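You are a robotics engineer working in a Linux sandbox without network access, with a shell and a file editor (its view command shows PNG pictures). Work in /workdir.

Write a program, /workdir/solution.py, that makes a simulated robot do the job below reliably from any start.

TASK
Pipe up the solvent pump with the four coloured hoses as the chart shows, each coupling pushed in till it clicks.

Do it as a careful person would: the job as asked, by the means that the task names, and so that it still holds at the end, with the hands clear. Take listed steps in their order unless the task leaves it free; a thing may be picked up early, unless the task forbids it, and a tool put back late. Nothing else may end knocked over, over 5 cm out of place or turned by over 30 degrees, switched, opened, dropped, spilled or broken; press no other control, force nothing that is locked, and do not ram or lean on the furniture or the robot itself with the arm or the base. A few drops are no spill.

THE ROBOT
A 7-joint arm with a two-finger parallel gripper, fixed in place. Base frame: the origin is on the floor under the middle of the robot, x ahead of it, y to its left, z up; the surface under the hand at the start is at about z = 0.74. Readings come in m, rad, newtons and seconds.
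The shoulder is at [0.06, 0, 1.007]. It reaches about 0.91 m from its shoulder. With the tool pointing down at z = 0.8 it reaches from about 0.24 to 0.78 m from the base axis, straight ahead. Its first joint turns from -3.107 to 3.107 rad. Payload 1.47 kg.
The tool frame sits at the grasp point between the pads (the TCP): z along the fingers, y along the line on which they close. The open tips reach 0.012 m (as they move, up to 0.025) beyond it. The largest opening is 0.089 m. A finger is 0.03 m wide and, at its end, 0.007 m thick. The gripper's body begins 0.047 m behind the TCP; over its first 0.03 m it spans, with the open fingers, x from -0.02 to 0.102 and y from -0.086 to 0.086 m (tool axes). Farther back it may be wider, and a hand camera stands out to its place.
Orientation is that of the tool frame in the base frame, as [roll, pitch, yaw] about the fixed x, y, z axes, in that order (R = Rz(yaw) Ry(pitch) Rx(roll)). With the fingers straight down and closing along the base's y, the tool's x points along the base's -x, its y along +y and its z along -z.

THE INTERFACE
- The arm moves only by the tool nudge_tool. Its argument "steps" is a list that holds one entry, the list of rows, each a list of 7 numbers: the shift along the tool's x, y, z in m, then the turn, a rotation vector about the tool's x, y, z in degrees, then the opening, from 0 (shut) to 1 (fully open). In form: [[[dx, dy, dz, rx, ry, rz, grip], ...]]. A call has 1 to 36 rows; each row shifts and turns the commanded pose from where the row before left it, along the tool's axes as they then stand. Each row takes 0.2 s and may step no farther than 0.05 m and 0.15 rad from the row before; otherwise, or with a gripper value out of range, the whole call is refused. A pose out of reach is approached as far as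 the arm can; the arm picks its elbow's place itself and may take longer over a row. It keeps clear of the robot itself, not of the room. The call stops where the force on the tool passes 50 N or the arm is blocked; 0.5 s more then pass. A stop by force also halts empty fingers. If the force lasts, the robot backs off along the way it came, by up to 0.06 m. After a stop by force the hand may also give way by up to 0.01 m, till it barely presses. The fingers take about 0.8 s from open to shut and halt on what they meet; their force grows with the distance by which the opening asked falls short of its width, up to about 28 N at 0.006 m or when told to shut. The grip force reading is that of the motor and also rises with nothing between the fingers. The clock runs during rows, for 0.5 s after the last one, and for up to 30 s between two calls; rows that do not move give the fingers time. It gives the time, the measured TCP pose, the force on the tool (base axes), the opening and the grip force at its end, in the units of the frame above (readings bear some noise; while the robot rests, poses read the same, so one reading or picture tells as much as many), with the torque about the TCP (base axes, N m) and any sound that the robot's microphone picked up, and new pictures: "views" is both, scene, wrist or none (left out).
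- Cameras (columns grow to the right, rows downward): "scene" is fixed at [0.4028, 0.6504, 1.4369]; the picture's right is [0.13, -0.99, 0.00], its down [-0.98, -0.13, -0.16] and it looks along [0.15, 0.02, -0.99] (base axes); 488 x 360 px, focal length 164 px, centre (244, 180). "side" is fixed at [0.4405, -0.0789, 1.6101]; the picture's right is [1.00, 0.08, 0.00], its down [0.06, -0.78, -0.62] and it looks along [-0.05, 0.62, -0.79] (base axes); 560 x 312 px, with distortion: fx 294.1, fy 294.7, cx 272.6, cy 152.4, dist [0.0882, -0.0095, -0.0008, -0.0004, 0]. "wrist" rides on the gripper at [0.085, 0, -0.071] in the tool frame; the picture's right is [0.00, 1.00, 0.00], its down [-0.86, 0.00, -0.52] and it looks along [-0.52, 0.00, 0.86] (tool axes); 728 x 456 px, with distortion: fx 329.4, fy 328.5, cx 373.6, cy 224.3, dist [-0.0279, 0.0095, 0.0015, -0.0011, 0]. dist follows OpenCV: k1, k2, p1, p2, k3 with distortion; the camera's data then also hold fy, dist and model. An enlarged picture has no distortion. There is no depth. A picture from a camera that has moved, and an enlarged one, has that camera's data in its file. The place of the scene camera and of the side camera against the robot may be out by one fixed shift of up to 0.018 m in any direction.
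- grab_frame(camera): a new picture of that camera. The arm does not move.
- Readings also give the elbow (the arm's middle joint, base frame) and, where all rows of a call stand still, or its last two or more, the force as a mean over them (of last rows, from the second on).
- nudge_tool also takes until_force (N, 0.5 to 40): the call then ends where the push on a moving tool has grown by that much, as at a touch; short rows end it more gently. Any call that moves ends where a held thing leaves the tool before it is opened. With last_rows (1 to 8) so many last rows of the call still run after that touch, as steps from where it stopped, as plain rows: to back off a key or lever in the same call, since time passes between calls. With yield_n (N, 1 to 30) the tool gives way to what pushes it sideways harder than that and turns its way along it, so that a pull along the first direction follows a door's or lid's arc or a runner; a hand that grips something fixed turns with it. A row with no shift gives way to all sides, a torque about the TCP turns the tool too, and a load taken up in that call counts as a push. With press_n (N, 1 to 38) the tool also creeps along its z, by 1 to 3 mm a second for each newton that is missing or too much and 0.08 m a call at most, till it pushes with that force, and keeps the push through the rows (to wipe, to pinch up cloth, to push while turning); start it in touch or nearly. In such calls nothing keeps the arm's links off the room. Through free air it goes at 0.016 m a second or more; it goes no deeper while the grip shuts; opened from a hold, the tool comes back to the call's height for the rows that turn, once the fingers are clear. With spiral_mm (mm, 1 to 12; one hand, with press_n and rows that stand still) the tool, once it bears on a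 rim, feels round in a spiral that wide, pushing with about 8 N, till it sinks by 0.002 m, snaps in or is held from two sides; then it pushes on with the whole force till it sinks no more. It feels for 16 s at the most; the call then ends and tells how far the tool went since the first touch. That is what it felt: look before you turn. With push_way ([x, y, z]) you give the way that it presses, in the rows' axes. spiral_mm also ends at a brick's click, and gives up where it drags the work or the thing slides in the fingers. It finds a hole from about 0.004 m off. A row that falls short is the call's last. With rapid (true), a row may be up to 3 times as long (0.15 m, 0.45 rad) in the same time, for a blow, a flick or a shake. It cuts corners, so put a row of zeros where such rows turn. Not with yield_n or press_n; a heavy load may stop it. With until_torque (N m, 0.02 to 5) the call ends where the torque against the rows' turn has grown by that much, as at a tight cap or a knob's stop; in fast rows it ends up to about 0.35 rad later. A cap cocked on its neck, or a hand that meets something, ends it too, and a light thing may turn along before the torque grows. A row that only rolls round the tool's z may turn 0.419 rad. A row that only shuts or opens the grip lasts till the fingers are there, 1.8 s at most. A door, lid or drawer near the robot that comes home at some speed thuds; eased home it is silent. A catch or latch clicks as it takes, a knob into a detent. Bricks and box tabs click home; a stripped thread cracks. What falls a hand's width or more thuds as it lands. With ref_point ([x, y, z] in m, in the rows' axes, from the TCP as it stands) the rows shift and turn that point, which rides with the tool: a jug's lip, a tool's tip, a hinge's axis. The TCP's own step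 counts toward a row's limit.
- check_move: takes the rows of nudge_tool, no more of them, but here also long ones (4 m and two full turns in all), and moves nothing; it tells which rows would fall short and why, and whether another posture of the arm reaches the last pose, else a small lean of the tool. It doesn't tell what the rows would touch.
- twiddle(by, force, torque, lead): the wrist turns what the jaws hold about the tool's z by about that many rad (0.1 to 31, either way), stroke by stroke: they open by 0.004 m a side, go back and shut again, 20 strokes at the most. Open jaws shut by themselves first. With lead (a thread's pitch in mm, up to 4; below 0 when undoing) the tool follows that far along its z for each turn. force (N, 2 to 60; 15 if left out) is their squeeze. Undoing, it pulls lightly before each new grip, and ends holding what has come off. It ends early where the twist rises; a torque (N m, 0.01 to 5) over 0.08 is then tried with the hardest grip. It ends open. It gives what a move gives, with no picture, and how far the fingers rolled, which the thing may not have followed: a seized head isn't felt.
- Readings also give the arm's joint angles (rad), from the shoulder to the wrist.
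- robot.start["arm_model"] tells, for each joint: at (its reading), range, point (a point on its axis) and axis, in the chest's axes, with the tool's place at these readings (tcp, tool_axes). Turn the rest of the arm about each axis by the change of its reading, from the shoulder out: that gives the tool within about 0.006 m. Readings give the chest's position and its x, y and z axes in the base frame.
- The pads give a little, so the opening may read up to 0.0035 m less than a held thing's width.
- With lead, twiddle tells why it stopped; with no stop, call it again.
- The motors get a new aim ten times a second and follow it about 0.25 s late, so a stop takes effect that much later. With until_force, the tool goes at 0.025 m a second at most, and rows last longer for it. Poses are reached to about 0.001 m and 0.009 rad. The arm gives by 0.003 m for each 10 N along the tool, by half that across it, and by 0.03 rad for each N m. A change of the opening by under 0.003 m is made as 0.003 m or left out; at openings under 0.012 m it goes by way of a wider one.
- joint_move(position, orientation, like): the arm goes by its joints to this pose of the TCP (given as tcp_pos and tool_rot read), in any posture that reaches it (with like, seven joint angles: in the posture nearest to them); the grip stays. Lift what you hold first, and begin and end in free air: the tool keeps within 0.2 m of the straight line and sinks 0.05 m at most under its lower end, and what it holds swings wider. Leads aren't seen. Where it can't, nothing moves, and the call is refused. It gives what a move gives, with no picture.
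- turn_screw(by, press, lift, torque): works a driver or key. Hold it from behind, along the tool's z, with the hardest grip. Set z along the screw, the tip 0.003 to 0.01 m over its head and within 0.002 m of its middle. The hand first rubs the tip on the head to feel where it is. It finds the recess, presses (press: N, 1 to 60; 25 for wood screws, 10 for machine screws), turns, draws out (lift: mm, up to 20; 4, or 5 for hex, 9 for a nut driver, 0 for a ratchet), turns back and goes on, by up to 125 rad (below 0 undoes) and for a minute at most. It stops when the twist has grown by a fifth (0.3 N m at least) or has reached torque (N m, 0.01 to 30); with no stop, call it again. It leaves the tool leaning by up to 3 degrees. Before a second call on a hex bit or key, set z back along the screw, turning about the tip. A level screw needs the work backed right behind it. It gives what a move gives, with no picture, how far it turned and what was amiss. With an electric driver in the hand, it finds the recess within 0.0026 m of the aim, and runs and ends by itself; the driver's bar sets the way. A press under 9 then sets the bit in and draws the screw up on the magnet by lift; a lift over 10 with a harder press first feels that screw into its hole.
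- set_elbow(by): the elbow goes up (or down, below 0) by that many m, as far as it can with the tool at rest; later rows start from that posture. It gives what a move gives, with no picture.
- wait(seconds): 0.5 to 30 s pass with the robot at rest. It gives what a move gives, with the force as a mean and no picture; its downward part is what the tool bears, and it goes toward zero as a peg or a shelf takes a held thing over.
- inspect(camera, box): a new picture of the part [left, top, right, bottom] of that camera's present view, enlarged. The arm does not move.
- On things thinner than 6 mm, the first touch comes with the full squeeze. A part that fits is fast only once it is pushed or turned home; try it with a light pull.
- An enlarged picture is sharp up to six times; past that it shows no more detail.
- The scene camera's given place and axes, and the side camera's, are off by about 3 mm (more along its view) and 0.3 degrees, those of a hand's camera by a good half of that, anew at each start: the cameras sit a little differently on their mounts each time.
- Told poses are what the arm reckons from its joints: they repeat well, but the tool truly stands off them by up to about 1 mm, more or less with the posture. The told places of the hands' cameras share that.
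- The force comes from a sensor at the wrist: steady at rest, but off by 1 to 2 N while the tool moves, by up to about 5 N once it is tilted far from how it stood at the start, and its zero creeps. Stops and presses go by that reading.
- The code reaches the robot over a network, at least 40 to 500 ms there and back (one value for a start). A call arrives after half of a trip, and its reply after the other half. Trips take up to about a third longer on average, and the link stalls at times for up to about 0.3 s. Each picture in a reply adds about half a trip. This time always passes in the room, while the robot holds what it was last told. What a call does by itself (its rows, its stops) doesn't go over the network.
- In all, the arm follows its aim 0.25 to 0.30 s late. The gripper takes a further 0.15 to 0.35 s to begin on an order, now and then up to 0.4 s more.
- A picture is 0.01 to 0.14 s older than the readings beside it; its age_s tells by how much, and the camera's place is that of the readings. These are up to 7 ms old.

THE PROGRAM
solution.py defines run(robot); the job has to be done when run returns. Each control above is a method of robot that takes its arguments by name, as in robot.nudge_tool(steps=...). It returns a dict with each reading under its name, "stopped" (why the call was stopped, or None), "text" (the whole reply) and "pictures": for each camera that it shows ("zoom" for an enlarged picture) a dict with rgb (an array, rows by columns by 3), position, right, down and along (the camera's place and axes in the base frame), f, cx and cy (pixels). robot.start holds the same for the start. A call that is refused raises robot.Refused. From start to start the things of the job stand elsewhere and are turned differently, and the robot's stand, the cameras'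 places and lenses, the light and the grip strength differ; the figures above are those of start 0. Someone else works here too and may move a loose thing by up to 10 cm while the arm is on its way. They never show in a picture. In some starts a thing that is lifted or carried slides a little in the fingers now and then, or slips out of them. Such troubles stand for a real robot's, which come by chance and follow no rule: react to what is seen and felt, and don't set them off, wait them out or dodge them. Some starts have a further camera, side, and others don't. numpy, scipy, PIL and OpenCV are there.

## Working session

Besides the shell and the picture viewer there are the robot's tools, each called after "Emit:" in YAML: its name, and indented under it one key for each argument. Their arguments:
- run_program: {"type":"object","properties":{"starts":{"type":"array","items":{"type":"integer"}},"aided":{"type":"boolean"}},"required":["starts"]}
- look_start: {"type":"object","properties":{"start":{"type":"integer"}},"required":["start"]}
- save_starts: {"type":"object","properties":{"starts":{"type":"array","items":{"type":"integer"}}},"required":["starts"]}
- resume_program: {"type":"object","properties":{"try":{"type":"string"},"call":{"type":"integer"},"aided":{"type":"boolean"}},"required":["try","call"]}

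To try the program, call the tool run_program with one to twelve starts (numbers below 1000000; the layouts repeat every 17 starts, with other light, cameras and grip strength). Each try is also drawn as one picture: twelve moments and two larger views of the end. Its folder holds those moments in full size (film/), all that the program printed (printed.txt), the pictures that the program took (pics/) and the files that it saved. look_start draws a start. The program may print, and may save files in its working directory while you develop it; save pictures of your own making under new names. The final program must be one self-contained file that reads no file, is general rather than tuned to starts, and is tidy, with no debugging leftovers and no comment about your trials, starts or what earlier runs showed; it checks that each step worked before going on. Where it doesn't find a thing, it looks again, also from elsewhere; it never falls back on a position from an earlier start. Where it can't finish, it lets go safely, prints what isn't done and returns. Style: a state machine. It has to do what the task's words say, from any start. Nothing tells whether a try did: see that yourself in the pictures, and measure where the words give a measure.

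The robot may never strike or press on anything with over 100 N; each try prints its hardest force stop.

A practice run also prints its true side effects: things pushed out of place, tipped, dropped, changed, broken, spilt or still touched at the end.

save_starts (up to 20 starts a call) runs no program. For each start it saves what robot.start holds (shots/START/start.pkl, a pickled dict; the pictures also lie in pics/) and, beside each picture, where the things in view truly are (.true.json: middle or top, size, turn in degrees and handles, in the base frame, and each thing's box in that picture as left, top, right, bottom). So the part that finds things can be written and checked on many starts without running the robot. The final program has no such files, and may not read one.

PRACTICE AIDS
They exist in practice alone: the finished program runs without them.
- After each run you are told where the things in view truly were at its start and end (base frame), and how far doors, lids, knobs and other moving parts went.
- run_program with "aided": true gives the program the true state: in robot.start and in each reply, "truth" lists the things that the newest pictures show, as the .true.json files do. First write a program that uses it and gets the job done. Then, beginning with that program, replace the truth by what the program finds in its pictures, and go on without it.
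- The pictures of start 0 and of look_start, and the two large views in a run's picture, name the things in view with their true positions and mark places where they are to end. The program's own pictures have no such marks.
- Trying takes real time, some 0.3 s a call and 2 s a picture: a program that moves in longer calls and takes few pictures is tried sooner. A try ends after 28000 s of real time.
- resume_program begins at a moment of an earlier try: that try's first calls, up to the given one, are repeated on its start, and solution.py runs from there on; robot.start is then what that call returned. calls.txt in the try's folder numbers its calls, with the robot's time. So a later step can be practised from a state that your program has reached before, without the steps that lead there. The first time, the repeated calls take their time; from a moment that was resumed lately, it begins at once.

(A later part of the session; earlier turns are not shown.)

View /workdir/v/a.png

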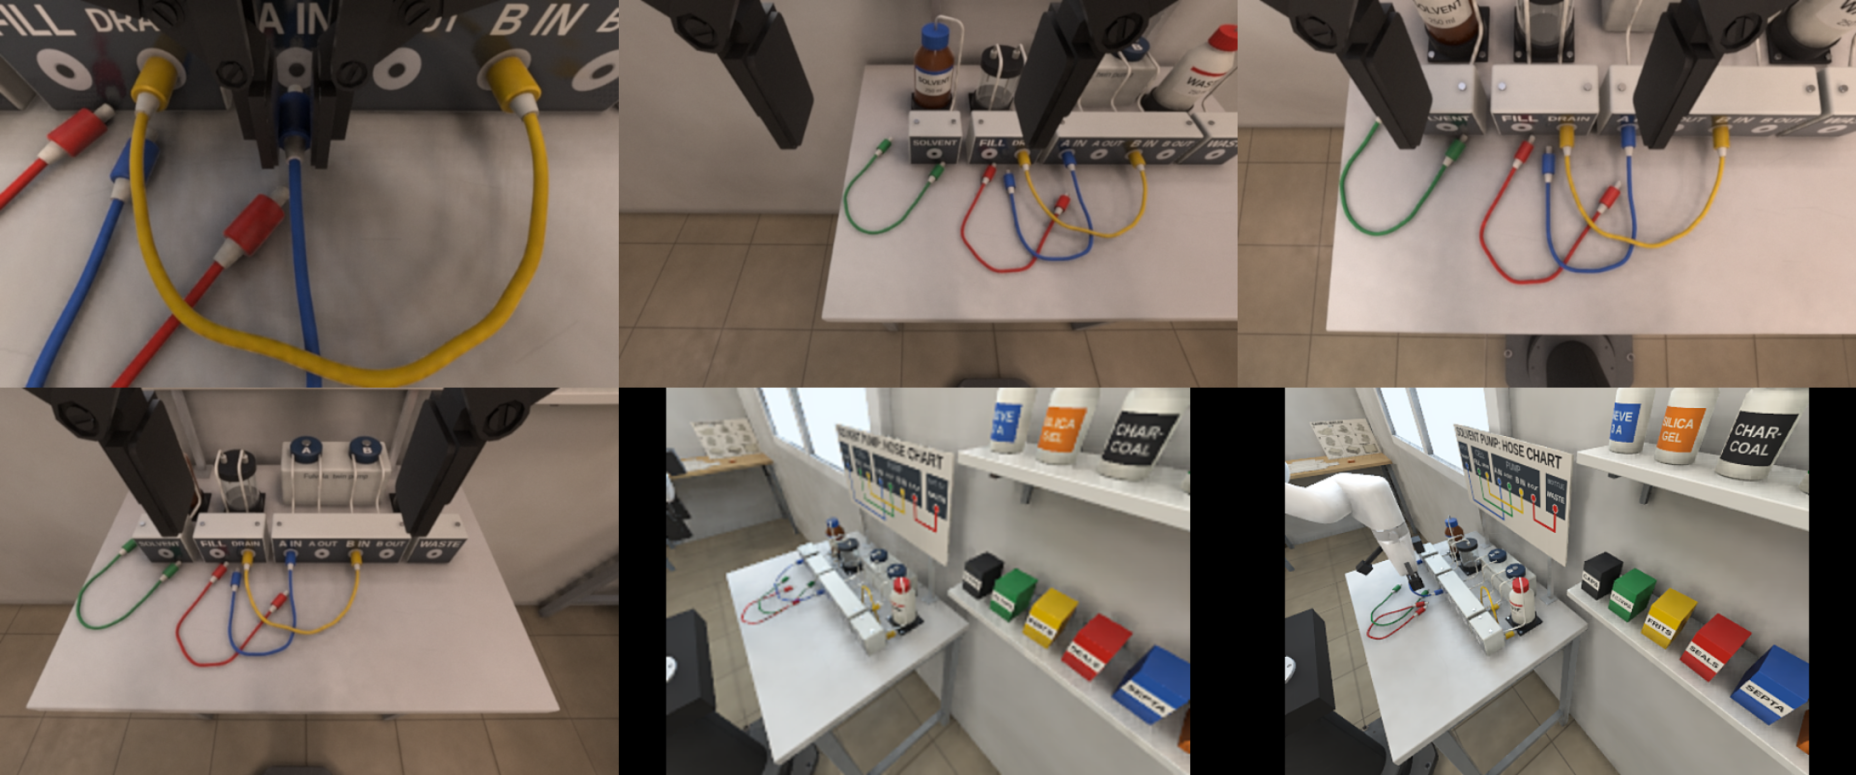

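```bash
cd /workdir && ls && wc -l parts/*.py dev.py && cat parts/p0_head.py parts/p1_view.py
```

```text
base.py
build.sh
dev.py
kin_t.py
lib.py
mont.py
ms.sh
parts
pics
ringdev.py
runs
shots
sm.py
solution.py
start0
t1.py
t2.py
t3.py
t4.py
t5.py
tools.py
v
x_res.py
   45 parts/p0_head.py
  158 parts/p1_view.py
  126 parts/p2a_ports.py
  191 parts/p2b_hoses.py
  151 parts/p3_arm.py
   37 parts/p3b_room.py
  136 parts/p3c_plan.py
  435 parts/p4_job.py
   88 dev.py
 1367 total
"""Pipe up the solvent pump with four coloured hoses, as its chart shows.

The wrist camera finds the row of ports and the loose couplings. Each coupling is
taken by its sleeve, measured in the fingers, set into its port, pushed until it
snaps and tried with a light pull. A state machine (class Job) runs these steps.

Lengths are in metres, angles in radians, forces in newtons.
"""
from collections import Counter
from copy import copy
from itertools import combinations, permutations, product

import cv2
import numpy as np
from scipy.ndimage import gaussian_filter1d, map_coordinates
from scipy.optimize import least_squares
from scipy.sparse.csgraph import dijkstra
from scipy.spatial import cKDTree
from scipy.spatial.transform import Rotation

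UP = np.array([0.0, 0.0, 1.0])


def heading_vector(heading, pitch=0.0):
    """Unit vector with that compass heading, rising by pitch."""
    return np.array([np.cos(heading) * np.cos(pitch), np.sin(heading) * np.cos(pitch), np.sin(pitch)])


def wrap(angle):
    return (angle + np.pi) % (2 * np.pi) - np.pi


def turn(vector):
    return Rotation.from_rotvec(vector).as_matrix()


def turn_between(start, end):
    """Rotation vector, in base axes, that takes one orientation to another."""
    return Rotation.from_matrix(end @ start.T).as_rotvec()


def hand(heading, tilt=0.0):
    """Tool axes with the fingers down and the camera trailing; tilt swings the fingertips ahead."""
    return turn(heading * UP) @ turn([0.0, -tilt, 0.0]) @ np.diag([-1.0, 1.0, -1.0])

# ---------------------------------------------------------------------------- pictures

HUES = {"red": 1.0, "yellow": 48.0, "green": 139.0, "blue": -138.0}
FINGER_EDGES = [((0.015, 0.00785, 0.0096), (0.015, 0.00785, -0.0014), (0, -1, 0)),
                ((0.015, 0.004, 0.0116), (0.015, 0.0064, 0.0116), (0, 0, -1)),
                ((0.011, 0.0, 0.0113), (-0.011, 0.0, 0.0113), (0, 0, -1)),
                ((-0.0142, 0.0, 0.0073), (-0.0142, 0.0, -0.0087), (1, 0, 0))]


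class View:
    """A picture of the wrist camera. offset corrects the camera's place (in its own axes), white its colour cast."""

    def __init__(self, picture, offset=(0.0, 0.0, 0.0), white=1.0):
        self.rgb = (picture["rgb"] / white).astype(np.float32)
        self.grey = self.rgb.mean(axis=2)
        self.axes = np.array([picture["right"], picture["down"], picture["along"]], float)
        self.position = np.array(picture["position"], float) + np.asarray(offset) @ self.axes
        self.focal = np.array([picture["f"], picture.get("fy", picture["f"])], float)
        self.centre = np.array([picture["cx"], picture["cy"]], float)
        self.dist = np.array(picture.get("dist", np.zeros(5)), float)
        self.open = np.ones(self.grey.shape, np.uint8)
        self.masks = {}

    def depth(self, points):
        return (points - self.position) @ self.axes[2]

    def project(self, points):
        local = (points - self.position) @ self.axes.T
        x, y = (local[:, :2] / np.maximum(local[:, 2:], 0.005)).T
        k1, k2, p1, p2, k3 = self.dist
        r2 = x * x + y * y
        radial = 1 + r2 * (k1 + r2 * (k2 + r2 * k3))
        return np.stack([x * radial + 2 * p1 * x * y + p2 * (r2 + 2 * x * x),
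                         y * radial + 2 * p2 * x * y + p1 * (r2 + 2 * y * y)], axis=1) * self.focal + self.centre

    def rays(self, pixels):
        matrix = np.array([[self.focal[0], 0, self.centre[0]], [0, self.focal[1], self.centre[1]], [0, 0, 1]])
        flat = cv2.undistortPoints(np.array(pixels, float).reshape(-1, 1, 2), matrix, self.dist).reshape(-1, 2)
        return np.c_[flat, np.ones(len(flat))] @ self.axes

    def on_level(self, pixels, height):
        rays = self.rays(pixels)
        return self.position + rays * (height - self.position[2]) / rays[:, 2:]

    def hide(self, corners):
        """Mark what lies behind a convex body as not to be seen."""
        hull = cv2.convexHull(np.clip(self.project(corners), -2e4, 2e4).astype(np.int32))
        cv2.fillConvexPoly(self.open, hull, 0)

    def unhidden(self):
        view = copy(self)
        view.open = np.ones_like(self.open)
        return view

    def only(self, colour):
        """The same view with the hoses of the other colours marked as hiding what is behind them."""
        view = copy(self)
        view.open = self.open * ~np.any([self.mask(other) for other in HUES if other != colour], axis=0)
        return view

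    def tint(self, colour):
        """How much of that colour each pixel holds, in grey levels."""
        red, green, blue = self.rgb.transpose(2, 0, 1)
        a, b = red - (green + blue) / 2, (green - blue) * 0.866
        cos, sin = np.cos(np.radians(HUES[colour])), np.sin(np.radians(HUES[colour]))
        return np.maximum(a * cos + b * sin - 1.5 * np.abs(b * cos - a * sin), 0).astype(np.float32)

    def mask(self, colour):
        if colour not in self.masks:
            tint = cv2.GaussianBlur(self.tint(colour), (0, 0), 0.6)
            peak = cv2.dilate(tint, np.ones((5, 5), np.uint8))
            least = 0.14 * self.rgb.max(axis=2) + 0.06 * np.percentile(self.grey[::4, ::4], 90)
            self.masks[colour] = (tint > least) & (tint > 0.4 * peak)
        return self.masks[colour]


def sample(image, pixels, order=1):
    """The image's values at the pixels; 0 outside it."""
    return map_coordinates(image, [pixels[..., 1], pixels[..., 0]], order=order, cval=0)


def box_corners(low, high):
    return np.array(list(product(*zip(low, high))), float)


def find_edges(view, image, points, tangents, outward, reach):
    """Search across an outline for where the image falls most: pixels, normals and how steep the fall is."""
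    pixels = view.project(points)
    normals = (view.project(points + 1e-3 * tangents) - pixels)[:, ::-1] * [1, -1]
    normals /= np.linalg.norm(normals, axis=1, keepdims=True) + 1e-9
    normals *= np.sign(np.sum(normals * (view.project(points + 1e-3 * outward) - pixels), axis=1, keepdims=True))
    span = max(2.0, reach * view.focal[0] / np.median(view.depth(points)))
    steps = np.arange(-span - 2, span + 2.1, 0.5)
    lines = pixels[:, None] + steps[:, None] * normals[:, None]
    fall = -gaussian_filter1d(sample(image, lines), 2.0, axis=1, order=1, mode="nearest")
    best = np.argmax((fall * np.exp(-0.5 * (steps / span) ** 2))[:, 4:-4], axis=1) + 4
    before, peak, after = (fall[np.arange(len(best)), best + k] for k in (-1, 0, 1))
    shift = np.clip((after - before) / (2 * np.maximum(2 * peak - before - after, 1e-6)), -1, 1)
    found = pixels + (steps[best] + 0.5 * shift)[:, None] * normals
    seen = sample(view.open, np.stack([pixels, found - 2 * normals, found, found + 2 * normals]), 0).all(axis=0)
    return found, normals, np.where(seen, np.maximum(peak, 0), np.nan)


def fit_outline(outline, guess, spread, looks, reaches):
    """Fit a shape to the edges in the looks (view, image), searching less far each round.

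    outline(values, view) gives points, tangents, outward directions and which points show. spread tells how far
    each value may be off the guess. Returns the values and, for each look, the share of the outline that matched.
    """
    guess, spread = np.array(guess, float), np.array(spread, float)
    values = guess
    for reach in reaches:
        edges = []
        for view, image in looks:
            points, tangents, outward, shown = outline(values, view)
            pixels, normals, fall = find_edges(view, image, points, tangents, outward, reach)
            shown = shown & np.isfinite(fall)
            usual = np.percentile(fall[shown], 80) + 1.0 if shown.any() else 1.0
            edges.append((view, pixels, normals, np.where(shown, np.clip(4 * fall / usual - 0.4, 0, 1), 0), shown))

        def misses(trial):
            return [np.sum((view.project(outline(trial, view)[0]) - pixels) * normals, axis=1)
                    for view, pixels, normals, _, _ in edges]

        def residuals(scaled):
            return np.concatenate([miss * edge[3] for miss, edge in zip(misses(guess + scaled * spread), edges)]
                                  + [2 * scaled])

        solution = least_squares(residuals, (values - guess) / spread, loss="cauchy" if reach == reaches[-1]
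                                 else "soft_l1", f_scale=1.5, max_nfev=15)
        values = guess + solution.x * spread
    return values, [np.sum((np.abs(miss) < 1.5) & (edge[3] > 0.3)) / max(edge[4].sum(), 0.3 * len(miss))
                    for miss, edge in zip(misses(values), edges)]


def finger_outline(opening):
    """Straight edges of the fully open fingertips in tool axes: points, tangents and directions into the finger."""
    points, tangents, inward = [], [], []
    for side in (1, -1):
        for start, end, way in FINGER_EDGES:
            start, end, way = (np.array(item) * [1, side, 1] for item in (start, end, way))
            points += list(np.linspace(start, end, 10) + [0, side * opening / 2, 0])
            tangents += [(end - start) / np.linalg.norm(end - start)] * 10
            inward += [way] * 10
    return np.array(points), np.array(tangents), np.array(inward, float)


def camera_offset(view, position, rot, opening):
    """How far the camera stands off its told place, from where the open fingertips show; None if they don't."""
    points, tangents, inward = (item @ rot.T for item in finger_outline(opening))
    view = view.unhidden()

    def outline(offset, _):
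        return position + points - offset @ view.axes, tangents, inward, np.ones(len(points), bool)

    offset, (share,) = fit_outline(outline, np.zeros(3), [0.004] * 3, [(view, view.grey)], (0.004, 0.002, 0.001))
    return offset if share > 0.6 else None
```

```bash
cd /workdir && cat parts/p4_job.py
```

```text
# ---------------------------------------------------------------------------- the job

MOST_ROUNDS = 36
SEAT_DEPTH = NIPPLE_END - SLEEVE_FRONT
SEARCH = 0.001 * np.array([(0, 0), (0, 0), (0, -2), (0, 2), (2, 0), (-2, 0)])
# where the hand stands to survey the table: inward, left, height, heading and tilt
LOOKOUTS = [(-0.2, 0.25, 0.3, 0.0, 0.0), (-0.07, 0.12, 0.24, 0.0, -0.42), (-0.2, 0.0, 0.33, 0.0, 0.0),
            (-0.07, -0.12, 0.24, 0.0, -0.42), (-0.2, -0.25, 0.3, 0.0, 0.0)]
IN_FRONT = ((-0.31, -0.41, 0.0025), (0.04, 0.41, 0.07))
BEHIND = ((0.0, -0.33, 0.07), (0.095, 0.33, 0.16))


class Job:
    """The state machine. Each state is a method that returns the next state, or None at the end."""

    def __init__(self, robot):
        self.robot, self.arm = robot, Arm(robot)
        self.first_view, self.first_pose = View(robot.start["pictures"]["wrist"]), (self.arm.position, self.arm.rot)
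        self.offset, self.white = np.zeros(3), 1.0
        self.row = self.chart = self.lookouts = self.scene = None
        self.plugged, self.rounds = set(), 0
        self.failures, self.mishaps = Counter(), []
        # the step in hand: the hose, its coupling, the port, and how the hose is to be moved
        self.colour = self.target = self.port = self.path = None
        self.held = self.socket = self.lowest = None
        self.attempts = 0

    def run(self):
        state = self.find_ports
        while state is not None:
            state = state()

    # ---- looking and getting about

    def look(self, box=None):
        if box is None:
            reply = self.robot.grab_frame(camera="wrist")
        else:
            reply = self.robot.inspect(camera="wrist", box=box)
        view = View(next(iter(reply["pictures"].values())), self.offset, self.white)
        for side in (1, -1):
            corners = finger_corners(self.arm.opening, side) * [1.05, 1.0, 1.0] + [0, side * 0.0005, 0]
            for first in range(0, len(corners) - 4, 4):
                view.hide(self.arm.position + corners[first:first + 8] @ self.arm.rot.T)
        return view

    def look_at(self, point, zoom):
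        """An enlarged picture round that point."""
        position, rot = self.first_pose
        pixel = self.first_view.project([position + rot @ self.arm.rot.T @ (point - self.arm.position)])[0]
        size = np.array(self.first_view.grey.shape[::-1])
        corner = np.clip(pixel - size / zoom / 2, 0, size - size / zoom - 1)
        return self.look(np.r_[corner, corner + size / zoom].astype(int).tolist())

    def pose(self, inward, left, height, heading=0.0, tilt=0.0):
        """A tool pose given in the row's axes."""
        return self.row.to_base([inward, left, height]), hand(self.row.heading + heading, tilt)

    def within_reach(self, inward, *rest):
        """That pose, drawn back from the ports as far as the arm's reach demands."""
        while inward > -0.2 and self.arm.chain.best_posture([self.pose(inward + 0.02, *rest)])[1] is None:
            inward -= 0.02
        return self.pose(inward, *rest)

    def raised(self, position, rot):
        """The pose above that one, and back from the apparatus, where the hand may turn freely."""
        inward, left, _ = self.row.to_row(position)
        return self.row.to_base([min(inward, -0.13), left, TRAVEL_HEIGHT]), rot

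    def travel(self, poses, opening):
        """Bring the empty hand to the first pose, in a posture that serves for all of them."""
        arm, chain = self.arm, self.arm.chain
        present = chain.margin(arm.joints, [(arm.position, arm.rot)] + poses)
        if present < 0.1:
            margin, joints = chain.best_posture([self.raised(*poses[0])] + poses)
            if margin > present + 0.02:
                arm.move(self.raised(arm.position, arm.rot))
                arm.change_posture(joints)
        return arm.move(poses[0], opening=opening, rest=1)

    def descend(self, position, rot, opening):
        """Come down to the pose by feel. Returns how far above it the hand has stopped."""
        arm = self.arm
        arm.move((position + 0.035 * UP, rot), opening=opening, rest=2, until_force=8)
        if not arm.reply["stopped"]:
            aim = position + np.clip(position + 0.035 * UP - arm.position, -0.002, 0.002)
            arm.move((aim + 0.006 * UP, rot), step=0.005, until_force=5)
            if not arm.reply["stopped"]:
                arm.move((aim, rot), step=0.002, until_force=5)
        if arm.reply["stopped"]:
            arm.move((arm.position + 0.0005 * UP, rot))
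        self.lowest = arm.position[2]
        return arm.position[2] - position[2]

    # ---- getting to know the place

    def find_ports(self):
        arm, view = self.arm, self.first_view
        bearing, height = np.arctan2(arm.position[1], arm.position[0]), max(arm.position[2], 1.05)
        for swing in (0.0, 0.45, -0.45, 0.9, -0.9, None):
            self.row = match_row(find_rings(view))
            if self.row is not None:
                return self.calibrate
            if swing is not None:
                arm.move((0.33 * heading_vector(bearing + swing) + height * UP, hand(bearing + swing + 0.1)), rest=1)
                view = self.look()
        return self.finish

    def calibrate(self):
        """Correct the camera's place by the open fingers, then measure the row from near by."""
        arm, views, offsets = self.arm, [], []
        for left in (0.12, -0.12):
            self.travel([self.pose(-0.16, left + 0.03 * self.failures["row"], 0.13)], FULL_OPENING)
            views.append(self.look())
            offsets.append(camera_offset(views[-1], arm.position, arm.rot, arm.opening))
        offsets = [offset for offset in offsets if offset is not None]
        offset = np.mean(offsets, axis=0) if offsets else np.zeros(3)
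        for view in views:
            view.position = view.position + offset @ view.axes
        row, share = refine_row(self.row, views, range(8), [0.01, 0.01, 0.005, 0.03], (0.006, 0.004, 0.002, 0.001))
        if not offsets or share < 0.6:
            self.failures["row"] += 1
            return self.calibrate if self.failures["row"] < 3 else self.finish
        self.row, self.offset, self.white = row, offset, table_white(views[0], row)
        self.lookouts = [self.within_reach(*lookout) for lookout in LOOKOUTS]
        return self.study_chart

    def study_chart(self):
        for inward, left, height, tilt in [(-0.05, 0.0, 0.3, 1.1), (-0.05, 0.05, 0.27, 1.2), (0.0, -0.05, 0.33, 1.0)]:
            self.travel([self.pose(inward, left, height, 0.0, tilt)], FULL_OPENING)
            self.chart = read_chart(self.look(), self.row)
            if self.chart is not None:
                return self.survey
        return self.finish

    # ---- deciding

    def survey(self):
        """Map the hoses afresh, and check that what was plugged in still is."""
        self.rounds += 1
        views = []
        for pose in self.lookouts[::1 if self.row.to_row(self.arm.position)[1] > 0 else -1]:
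            self.travel([pose], FULL_OPENING)
            views.append(self.look())
        self.scene = Scene(self.row, views, *IN_FRONT)
        self.plugged = {port for colour, ports in self.chart.items() for port in ports
                        if port in self.plugged and self.scene.shows(colour, port)}
        return self.choose

    def free_ports(self, colour):
        return [port for port in self.chart[colour] if port not in self.plugged]

    def seated(self, colour):
        """The couplings of that colour that are plugged in."""
        return [Coupling(colour, [*(self.row.port(port) - SLEEVE_FRONT * self.row.inward), self.row.heading, 0.0])
                for port in self.chart[colour] if port in self.plugged]

    def loose(self, colour):
        return [c for c in self.scene.couplings if c.colour == colour
                and all(np.linalg.norm(c.middle - other.middle) > 0.014 for other in self.seated(colour))]

    def other_end(self, coupling):
        others = self.seated(coupling.colour) + [c for c in self.loose(coupling.colour) if c is not coupling]
        return others[0] if others else None

    def troubles(self, point):
        """How often taking hold at this place came to nothing."""
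        return sum(np.linalg.norm(point - place) < 0.012 for place in self.mishaps)

    def mishap(self, place, then):
        self.mishaps.append(place)
        self.failures[self.colour] += 0.5
        return then

    def port_for(self, coupling):
        """The left end of a hose's bend goes to its left port, so that the hose doesn't cross itself."""
        free, other = self.free_ports(coupling.colour), self.other_end(coupling)
        bend = np.vstack([self.scene.hoses[coupling.colour], coupling.middle]).mean(axis=0)
        leftness = (coupling.middle - bend) @ coupling.side - (other is not None and (other.middle - bend) @ other.side)
        return free[0] if leftness > 0 else free[-1]

    def plugging_cost(self, coupling, port):
        """Low where the hose needn't cross itself on the way."""
        other = self.other_end(coupling)
        if other is None:
            return 1.0
        outward = 1 if port == self.chart[coupling.colour][0] else -1
        return 30 * np.clip(0.06 - outward * (PORT_OFFSETS[port] - self.row.to_row(other.middle)[1]), 0, 0.1)

    def choose(self):
        """Weigh plugging in each loose coupling against freeing it first."""
        unfinished = [colour for colour in self.chart if self.free_ports(colour)]
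        if not unfinished or self.rounds > MOST_ROUNDS:
            return self.finish
        options = []
        for colour in unfinished:
            loose, free = self.loose(colour), self.free_ports(colour)
            burden = 3 * sum(self.scene.lies_under(colour, other) for other in unfinished if other != colour)
            burden += self.failures[colour] - 4 * (len(free) == 1)
            if len(loose) < len(free):
                options.append((burden + 2.5, self.prepare_fetch, colour, None, None))
            for coupling in loose:
                port, room = self.port_for(coupling), sleeve_grasp(self.scene, coupling, coupling)[0]
                cost = burden + self.plugging_cost(coupling, port)
                if self.row.port_of(coupling) in free:
                    options.append((cost - 10, self.shove, colour, coupling, self.row.port_of(coupling)))
                elif room > 0 and self.troubles(coupling.middle) < 2:
                    options.append((cost - min(room / 0.008, 1), self.grasp, colour, coupling, port))
                else:
                    options.append((cost + 2.2, self.prepare_pull, colour, coupling, None))
        self.options = sorted(options, key=lambda option: option[0])
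        return self.next_option

    def next_option(self):
        if not self.options:
            self.failures["choice"] += 1
            self.mishaps = []
            return self.survey if self.failures["choice"] < 3 else self.finish
        _, state, self.colour, self.target, self.port = self.options.pop(0)
        return state

    # ---- plugging one coupling in

    def unwinding(self, heading):
        """The target's heading from the row's, counted so that turning it to 0 leaves a plain bend in the hose."""
        heading, other = wrap(heading - self.row.heading), self.other_end(self.target)
        if other is None:
            return heading
        outward = 1 if self.port == self.chart[self.colour][0] else -1
        splay = wrap(outward * (other.heading - self.row.heading) + 0.7) - 0.7
        bend = wrap(np.pi / 2 - outward * heading + splay) + np.pi / 2
        if np.linalg.norm(self.target.middle - other.middle) < 0.26 * np.cos(bend / 2):
            bend += 2 * np.pi
        return outward * (splay + np.pi - bend)

    def carry_path(self, position, rot):
        """From the grasp up, round, and down in front of the port."""
        inward, left, _ = self.row.to_row(position)
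        heading = self.unwinding(heading_of(rot))
        start, end = np.array([min(inward, -0.06), left]), np.array([-0.06, PORT_OFFSETS[self.port]])
        path = [(position + 0.02 * UP - 0.004 * self.row.inward, rot)]
        path += [self.pose(*(start + share * (end - start)), CARRY_HEIGHT, heading * (1 - share))
                 for share in np.linspace(0, 1, 4)]
        return path + [self.pose(-0.045, end[1], PORT_HEIGHT + HOLD[2])]

    def grasp(self):
        """Measure the coupling from two places near by, then take it by its sleeve."""
        arm, row, coupling = self.arm, self.row, self.target
        _, (position, rot), opening = sleeve_grasp(self.scene, coupling, coupling)
        above = (position + 0.085 * UP, rot)
        aside = (position + 0.11 * UP - 0.06 * coupling.side * np.copysign(1, coupling.side @ row.inward), rot)
        self.travel([aside, above, (position, rot)] + self.carry_path(position, rot), opening)
        views = [self.look_at(coupling.middle, 3).only(self.colour)]
        arm.move(above, rest=1)
        views.append(self.look_at(coupling.middle, 3).only(self.colour))
        coupling, shares = coupling.refined(views, [0.004, 0.004, 0.003, 0.2, 0.1], (0.004, 0.002, 0.001))
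        pitch = coupling.pitch * (abs(coupling.pitch) > 0.03)
        resting = row.table + RESTING_HEIGHT * np.cos(pitch) + SLEEVE_FRONT * abs(np.sin(pitch))
        if coupling.middle[2] < resting + 0.0018:
            coupling = Coupling(self.colour, [*coupling.middle[:2], resting, coupling.heading, pitch])
            coupling, _ = coupling.refined(views[1:], [0.002, 0.002, 1e-6, 0.03, 1e-6], (0.002, 0.001))
        room, (position, rot), opening = sleeve_grasp(self.scene, self.target, coupling)
        if min(shares) < 0.5 or room < -0.003:
            return self.mishap(self.target.middle, self.withdraw)
        self.descend(position, rot, opening)
        if (coupling.middle - arm.position) @ arm.rot[:, 2] > TIP - 0.001:
            return self.mishap(self.target.middle, self.withdraw)
        arm.set_opening(0.0)
        if not 0.011 < arm.opening < 0.0165:
            return self.mishap(self.target.middle, self.let_go)
        self.held = ((coupling.middle - arm.position) @ arm.rot * [1, 0, 1], np.arcsin(-coupling.axis @ arm.rot[:, 2]))
        return self.carry

    def carry(self):
        arm = self.arm
        arrived = arm.move(*self.carry_path(arm.position, arm.rot), step=0.02, rest=2, until_force=8)
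        self.attempts = 0
        if arm.opening < 0.009:
            return self.mishap(self.target.middle, self.let_go)
        return self.align if arrived else self.mishap(self.target.middle, self.put_down)

    def in_hand(self, middle, pitch):
        axis = self.arm.rot @ [-np.cos(pitch), 0, -np.sin(pitch)]
        return Coupling(self.colour, [*(self.arm.position + self.arm.rot @ middle),
                                      np.arctan2(axis[1], axis[0]), np.arcsin(axis[2])])

    def align(self):
        """From just in front of the port, measure it and how the coupling now sits in the fingers."""
        arm, (middle, pitch) = self.arm, self.held
        near = [port for port in range(8) if abs(port - self.port) <= 1]
        row, _ = refine_row(self.row, [self.look()], near, [0.001, 0.002, 0.001, 0.001], (0.002, 0.001))
        self.socket = row.port(self.port)
        view = self.look_at(self.in_hand(middle, pitch).at(-0.003), 4).unhidden()
        fits = [self.in_hand(middle + [slide, 0, 0], pitch + tip).refined(
                    [view], [0.003, 0.0005, 0.002, 0.01, 0.1], (0.003, 0.0015, 0.0008), held=True)
                for slide, tip in [(0, 0), (0, 0.3), (0, -0.3), (0.005, 0), (-0.005, 0)]]
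        coupling, (share,) = max(fits, key=lambda fit: fit[1][0] + 0.1 * (fit is fits[0]))
        self.held = ((coupling.middle - arm.position) @ arm.rot, np.arcsin(-coupling.axis @ arm.rot[:, 2]))
        if share < 0.5 or abs(self.held[1]) > 0.45 or self.held[0][0] > 0.001:
            return self.mishap(self.target.middle, self.put_down)
        return self.push

    def press(self, mouth, rot, rise):
        """Push from the pose at the port's mouth, giving way sideways, till a snap or a stop. Returns the depth.

        The hand goes up by rise once the nipple has entered, which levels a coupling that sits askew.
        """
        arm, inward = self.arm, self.row.inward
        arm.move((mouth - 0.003 * inward, rot), step=0.005, rest=2)
        zero, arm.heard, risen = arm.force, "", 0.0
        arm.move((arm.aim + (mouth - arm.position) + 0.002 * inward + 0.0005 * UP, arm.aim_rot),
                 step=0.0015, rest=2, loaded=True)
        for _ in range(25):
            depth, force = (arm.position - mouth) @ inward, arm.force - zero
            thrust = -force @ inward
            aside = force + thrust * inward
            if "snap" in arm.heard or thrust > 26 or (thrust > 8 and depth < 0.002) or depth > SEAT_DEPTH + 0.008:
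                break
            lift = np.clip(rise * (depth > 0.0018) - risen, -0.002, 0.002)
            risen += lift
            step = (0.0022 * inward + 0.0005 * UP) * (np.linalg.norm(aside) < 4) * (1 - 250 * abs(lift))
            arm.move((arm.aim + step + lift * UP + np.clip(0.0002 * aside, -0.001, 0.001),
                      turn(0.7 * turn_between(arm.rot, rot)) @ arm.aim_rot), rest=2, loaded=True)
        return (arm.position - mouth) @ inward

    def push(self):
        """Push the nipple in till it snaps, then try it with a light pull."""
        arm, inward, (middle, pitch) = self.arm, self.row.inward, self.held
        tilt = np.clip(-pitch, -0.07, 0.25)
        rot = hand(self.row.heading, tilt)
        nipple = middle + NIPPLE_END * np.array([-np.cos(pitch), 0, -np.sin(pitch)])
        mouth = self.socket - rot @ nipple + self.row.axes[:, 1:] @ SEARCH[self.attempts]
        depth = self.press(mouth, rot, NIPPLE_END * np.sin(pitch + tilt))
        home, snapped = arm.position, "snap" in arm.heard
        if snapped:
            arm.move((home - 0.003 * inward, arm.rot), step=0.003, rest=3, loaded=True)
            if (home - arm.position) @ inward < 0.0015:
                self.plugged.add(self.port)
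        if snapped or depth > 0.005:
            arm.move((home, arm.rot), rest=1, loaded=True)
            return self.let_go if self.port in self.plugged else self.mishap(self.target.middle, self.let_go)
        arm.move((mouth - 0.016 * inward, hand(self.row.heading)), step=0.003, rest=2)
        self.attempts += 1
        return self.align if self.attempts < len(SEARCH) else self.mishap(self.target.middle, self.put_down)

    def shove(self):
        """Push a coupling that stands part way in its port home, by the back of its sleeve."""
        arm, inward, rot = self.arm, self.row.inward, hand(self.row.heading)
        mouth = self.row.port(self.port) + HOLD[2] * UP - (NIPPLE_END - SLEEVE_REAR + FINGER_HALF_WIDTH) * inward
        self.travel([(mouth + 0.08 * UP, rot), (mouth, rot)], HOSE_OPENING)
        if self.descend(mouth - 0.003 * inward, rot, HOSE_OPENING) > 0.002:
            return self.mishap(self.target.middle, self.withdraw)
        arm.set_opening(2 * CONE_BASE_RADIUS + 0.001)
        depth = self.press(mouth, rot, 0.0)
        if "snap" in arm.heard or abs(depth - SEAT_DEPTH) < 0.0015:
            self.plugged.add(self.port)
        arm.move((arm.position - 0.002 * inward, rot), rest=1, loaded=True)
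        return self.let_go if self.port in self.plugged else self.mishap(self.target.middle, self.let_go)

    # ---- freeing a coupling by its hose

    def anchor(self):
        """Where the hose leaves its plugged coupling, if it has one."""
        return next((coupling.at(CONE_END) for coupling in self.seated(self.colour)), None)

    def prepare_pull(self):
        self.path = plan_pull(self.scene, self.target, self.anchor(), self.troubles)
        return self.take_hose if self.path is not None else self.next_option

    def prepare_fetch(self):
        """Plan for a hose with an end that can't be seen."""
        trace, anchor = self.scene.hoses[self.colour], self.anchor()
        if anchor is not None:
            lengths = length_along(trace, anchor)
            if np.isfinite(lengths).sum() < 6:
                return self.next_option
            last, before = trace[np.argsort(-np.where(np.isfinite(lengths), lengths, 0))[[0, 5]]]
            heading = np.arctan2(*(last - before)[1::-1])
            self.target = Coupling(self.colour, [*(last + 0.025 * heading_vector(heading)), heading, 0.0])
            return self.prepare_pull
        source = self.scene if len(trace) > 12 else Scene(self.row, self.scene.views, *BEHIND)
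        self.path = plan_fetch(self.scene, source, self.colour, self.troubles)
        return self.take_hose if self.path is not None else self.next_option

    def take_hose(self):
        arm, (position, rot) = self.arm, self.path[0]
        self.travel([(position + 0.1 * UP, rot)] + self.path, HOSE_OPENING)
        if self.descend(position - 0.001 * UP, rot, HOSE_OPENING) > 0.006:
            return self.mishap(position, self.withdraw)
        arm.set_opening(0.0)
        return self.mishap(position, self.move_hose if 0.0008 < arm.opening < 0.006 else self.let_go)

    def move_hose(self):
        arm = self.arm
        if not arm.move(*self.path[1:-1], step=0.02, until_force=6):
            return self.put_down
        arm.move(self.path[-1], step=0.004, until_force=4)
        return self.let_go

    # ---- letting go

    def put_down(self):
        """Lower what is held, clear of the ports if it is in front of them."""
        arm = self.arm
        inward = self.row.to_row(arm.position)[0]
        if -0.075 < inward < 0:
            arm.move((arm.position - (inward + 0.075) * self.row.inward, arm.rot), until_force=6)
        height = self.row.table + TIP + 0.003 if inward < 0 else self.lowest
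        arm.move((arm.position * [1, 1, 0] + height * UP, arm.rot), step=0.004, until_force=4)
        return self.let_go

    def let_go(self):
        self.arm.set_opening(max(self.arm.opening + 0.011, 0.022), loaded=True)
        return self.withdraw

    def withdraw(self):
        """Rise clear. If a hose hangs on the fingers, give way to it and open wide."""
        arm = self.arm
        arm.move((arm.aim + 0.06 * UP, arm.aim_rot), step=0.02, until_force=5)
        for _ in range(3):
            position, rot = self.raised(arm.aim, arm.aim_rot)
            arm.move((arm.aim * [1, 1, 0] + position[2] * UP, rot), (position, rot), opening=0.06, until_force=5)
            if not arm.reply["stopped"]:
                return self.survey
            way = arm.force / (np.linalg.norm(arm.force) + 1.0)
            arm.move((arm.position + 0.03 * way, arm.rot), opening=FULL_OPENING, rest=3, until_force=5)
        return self.finish

    def finish(self):
        missing = [PORT_NAMES[port] for port in range(8) if port not in self.plugged]
        print("Not connected: " + ", ".join(missing) if missing else "All four hoses are connected.")


def run(robot):
    Job(robot).run()
```

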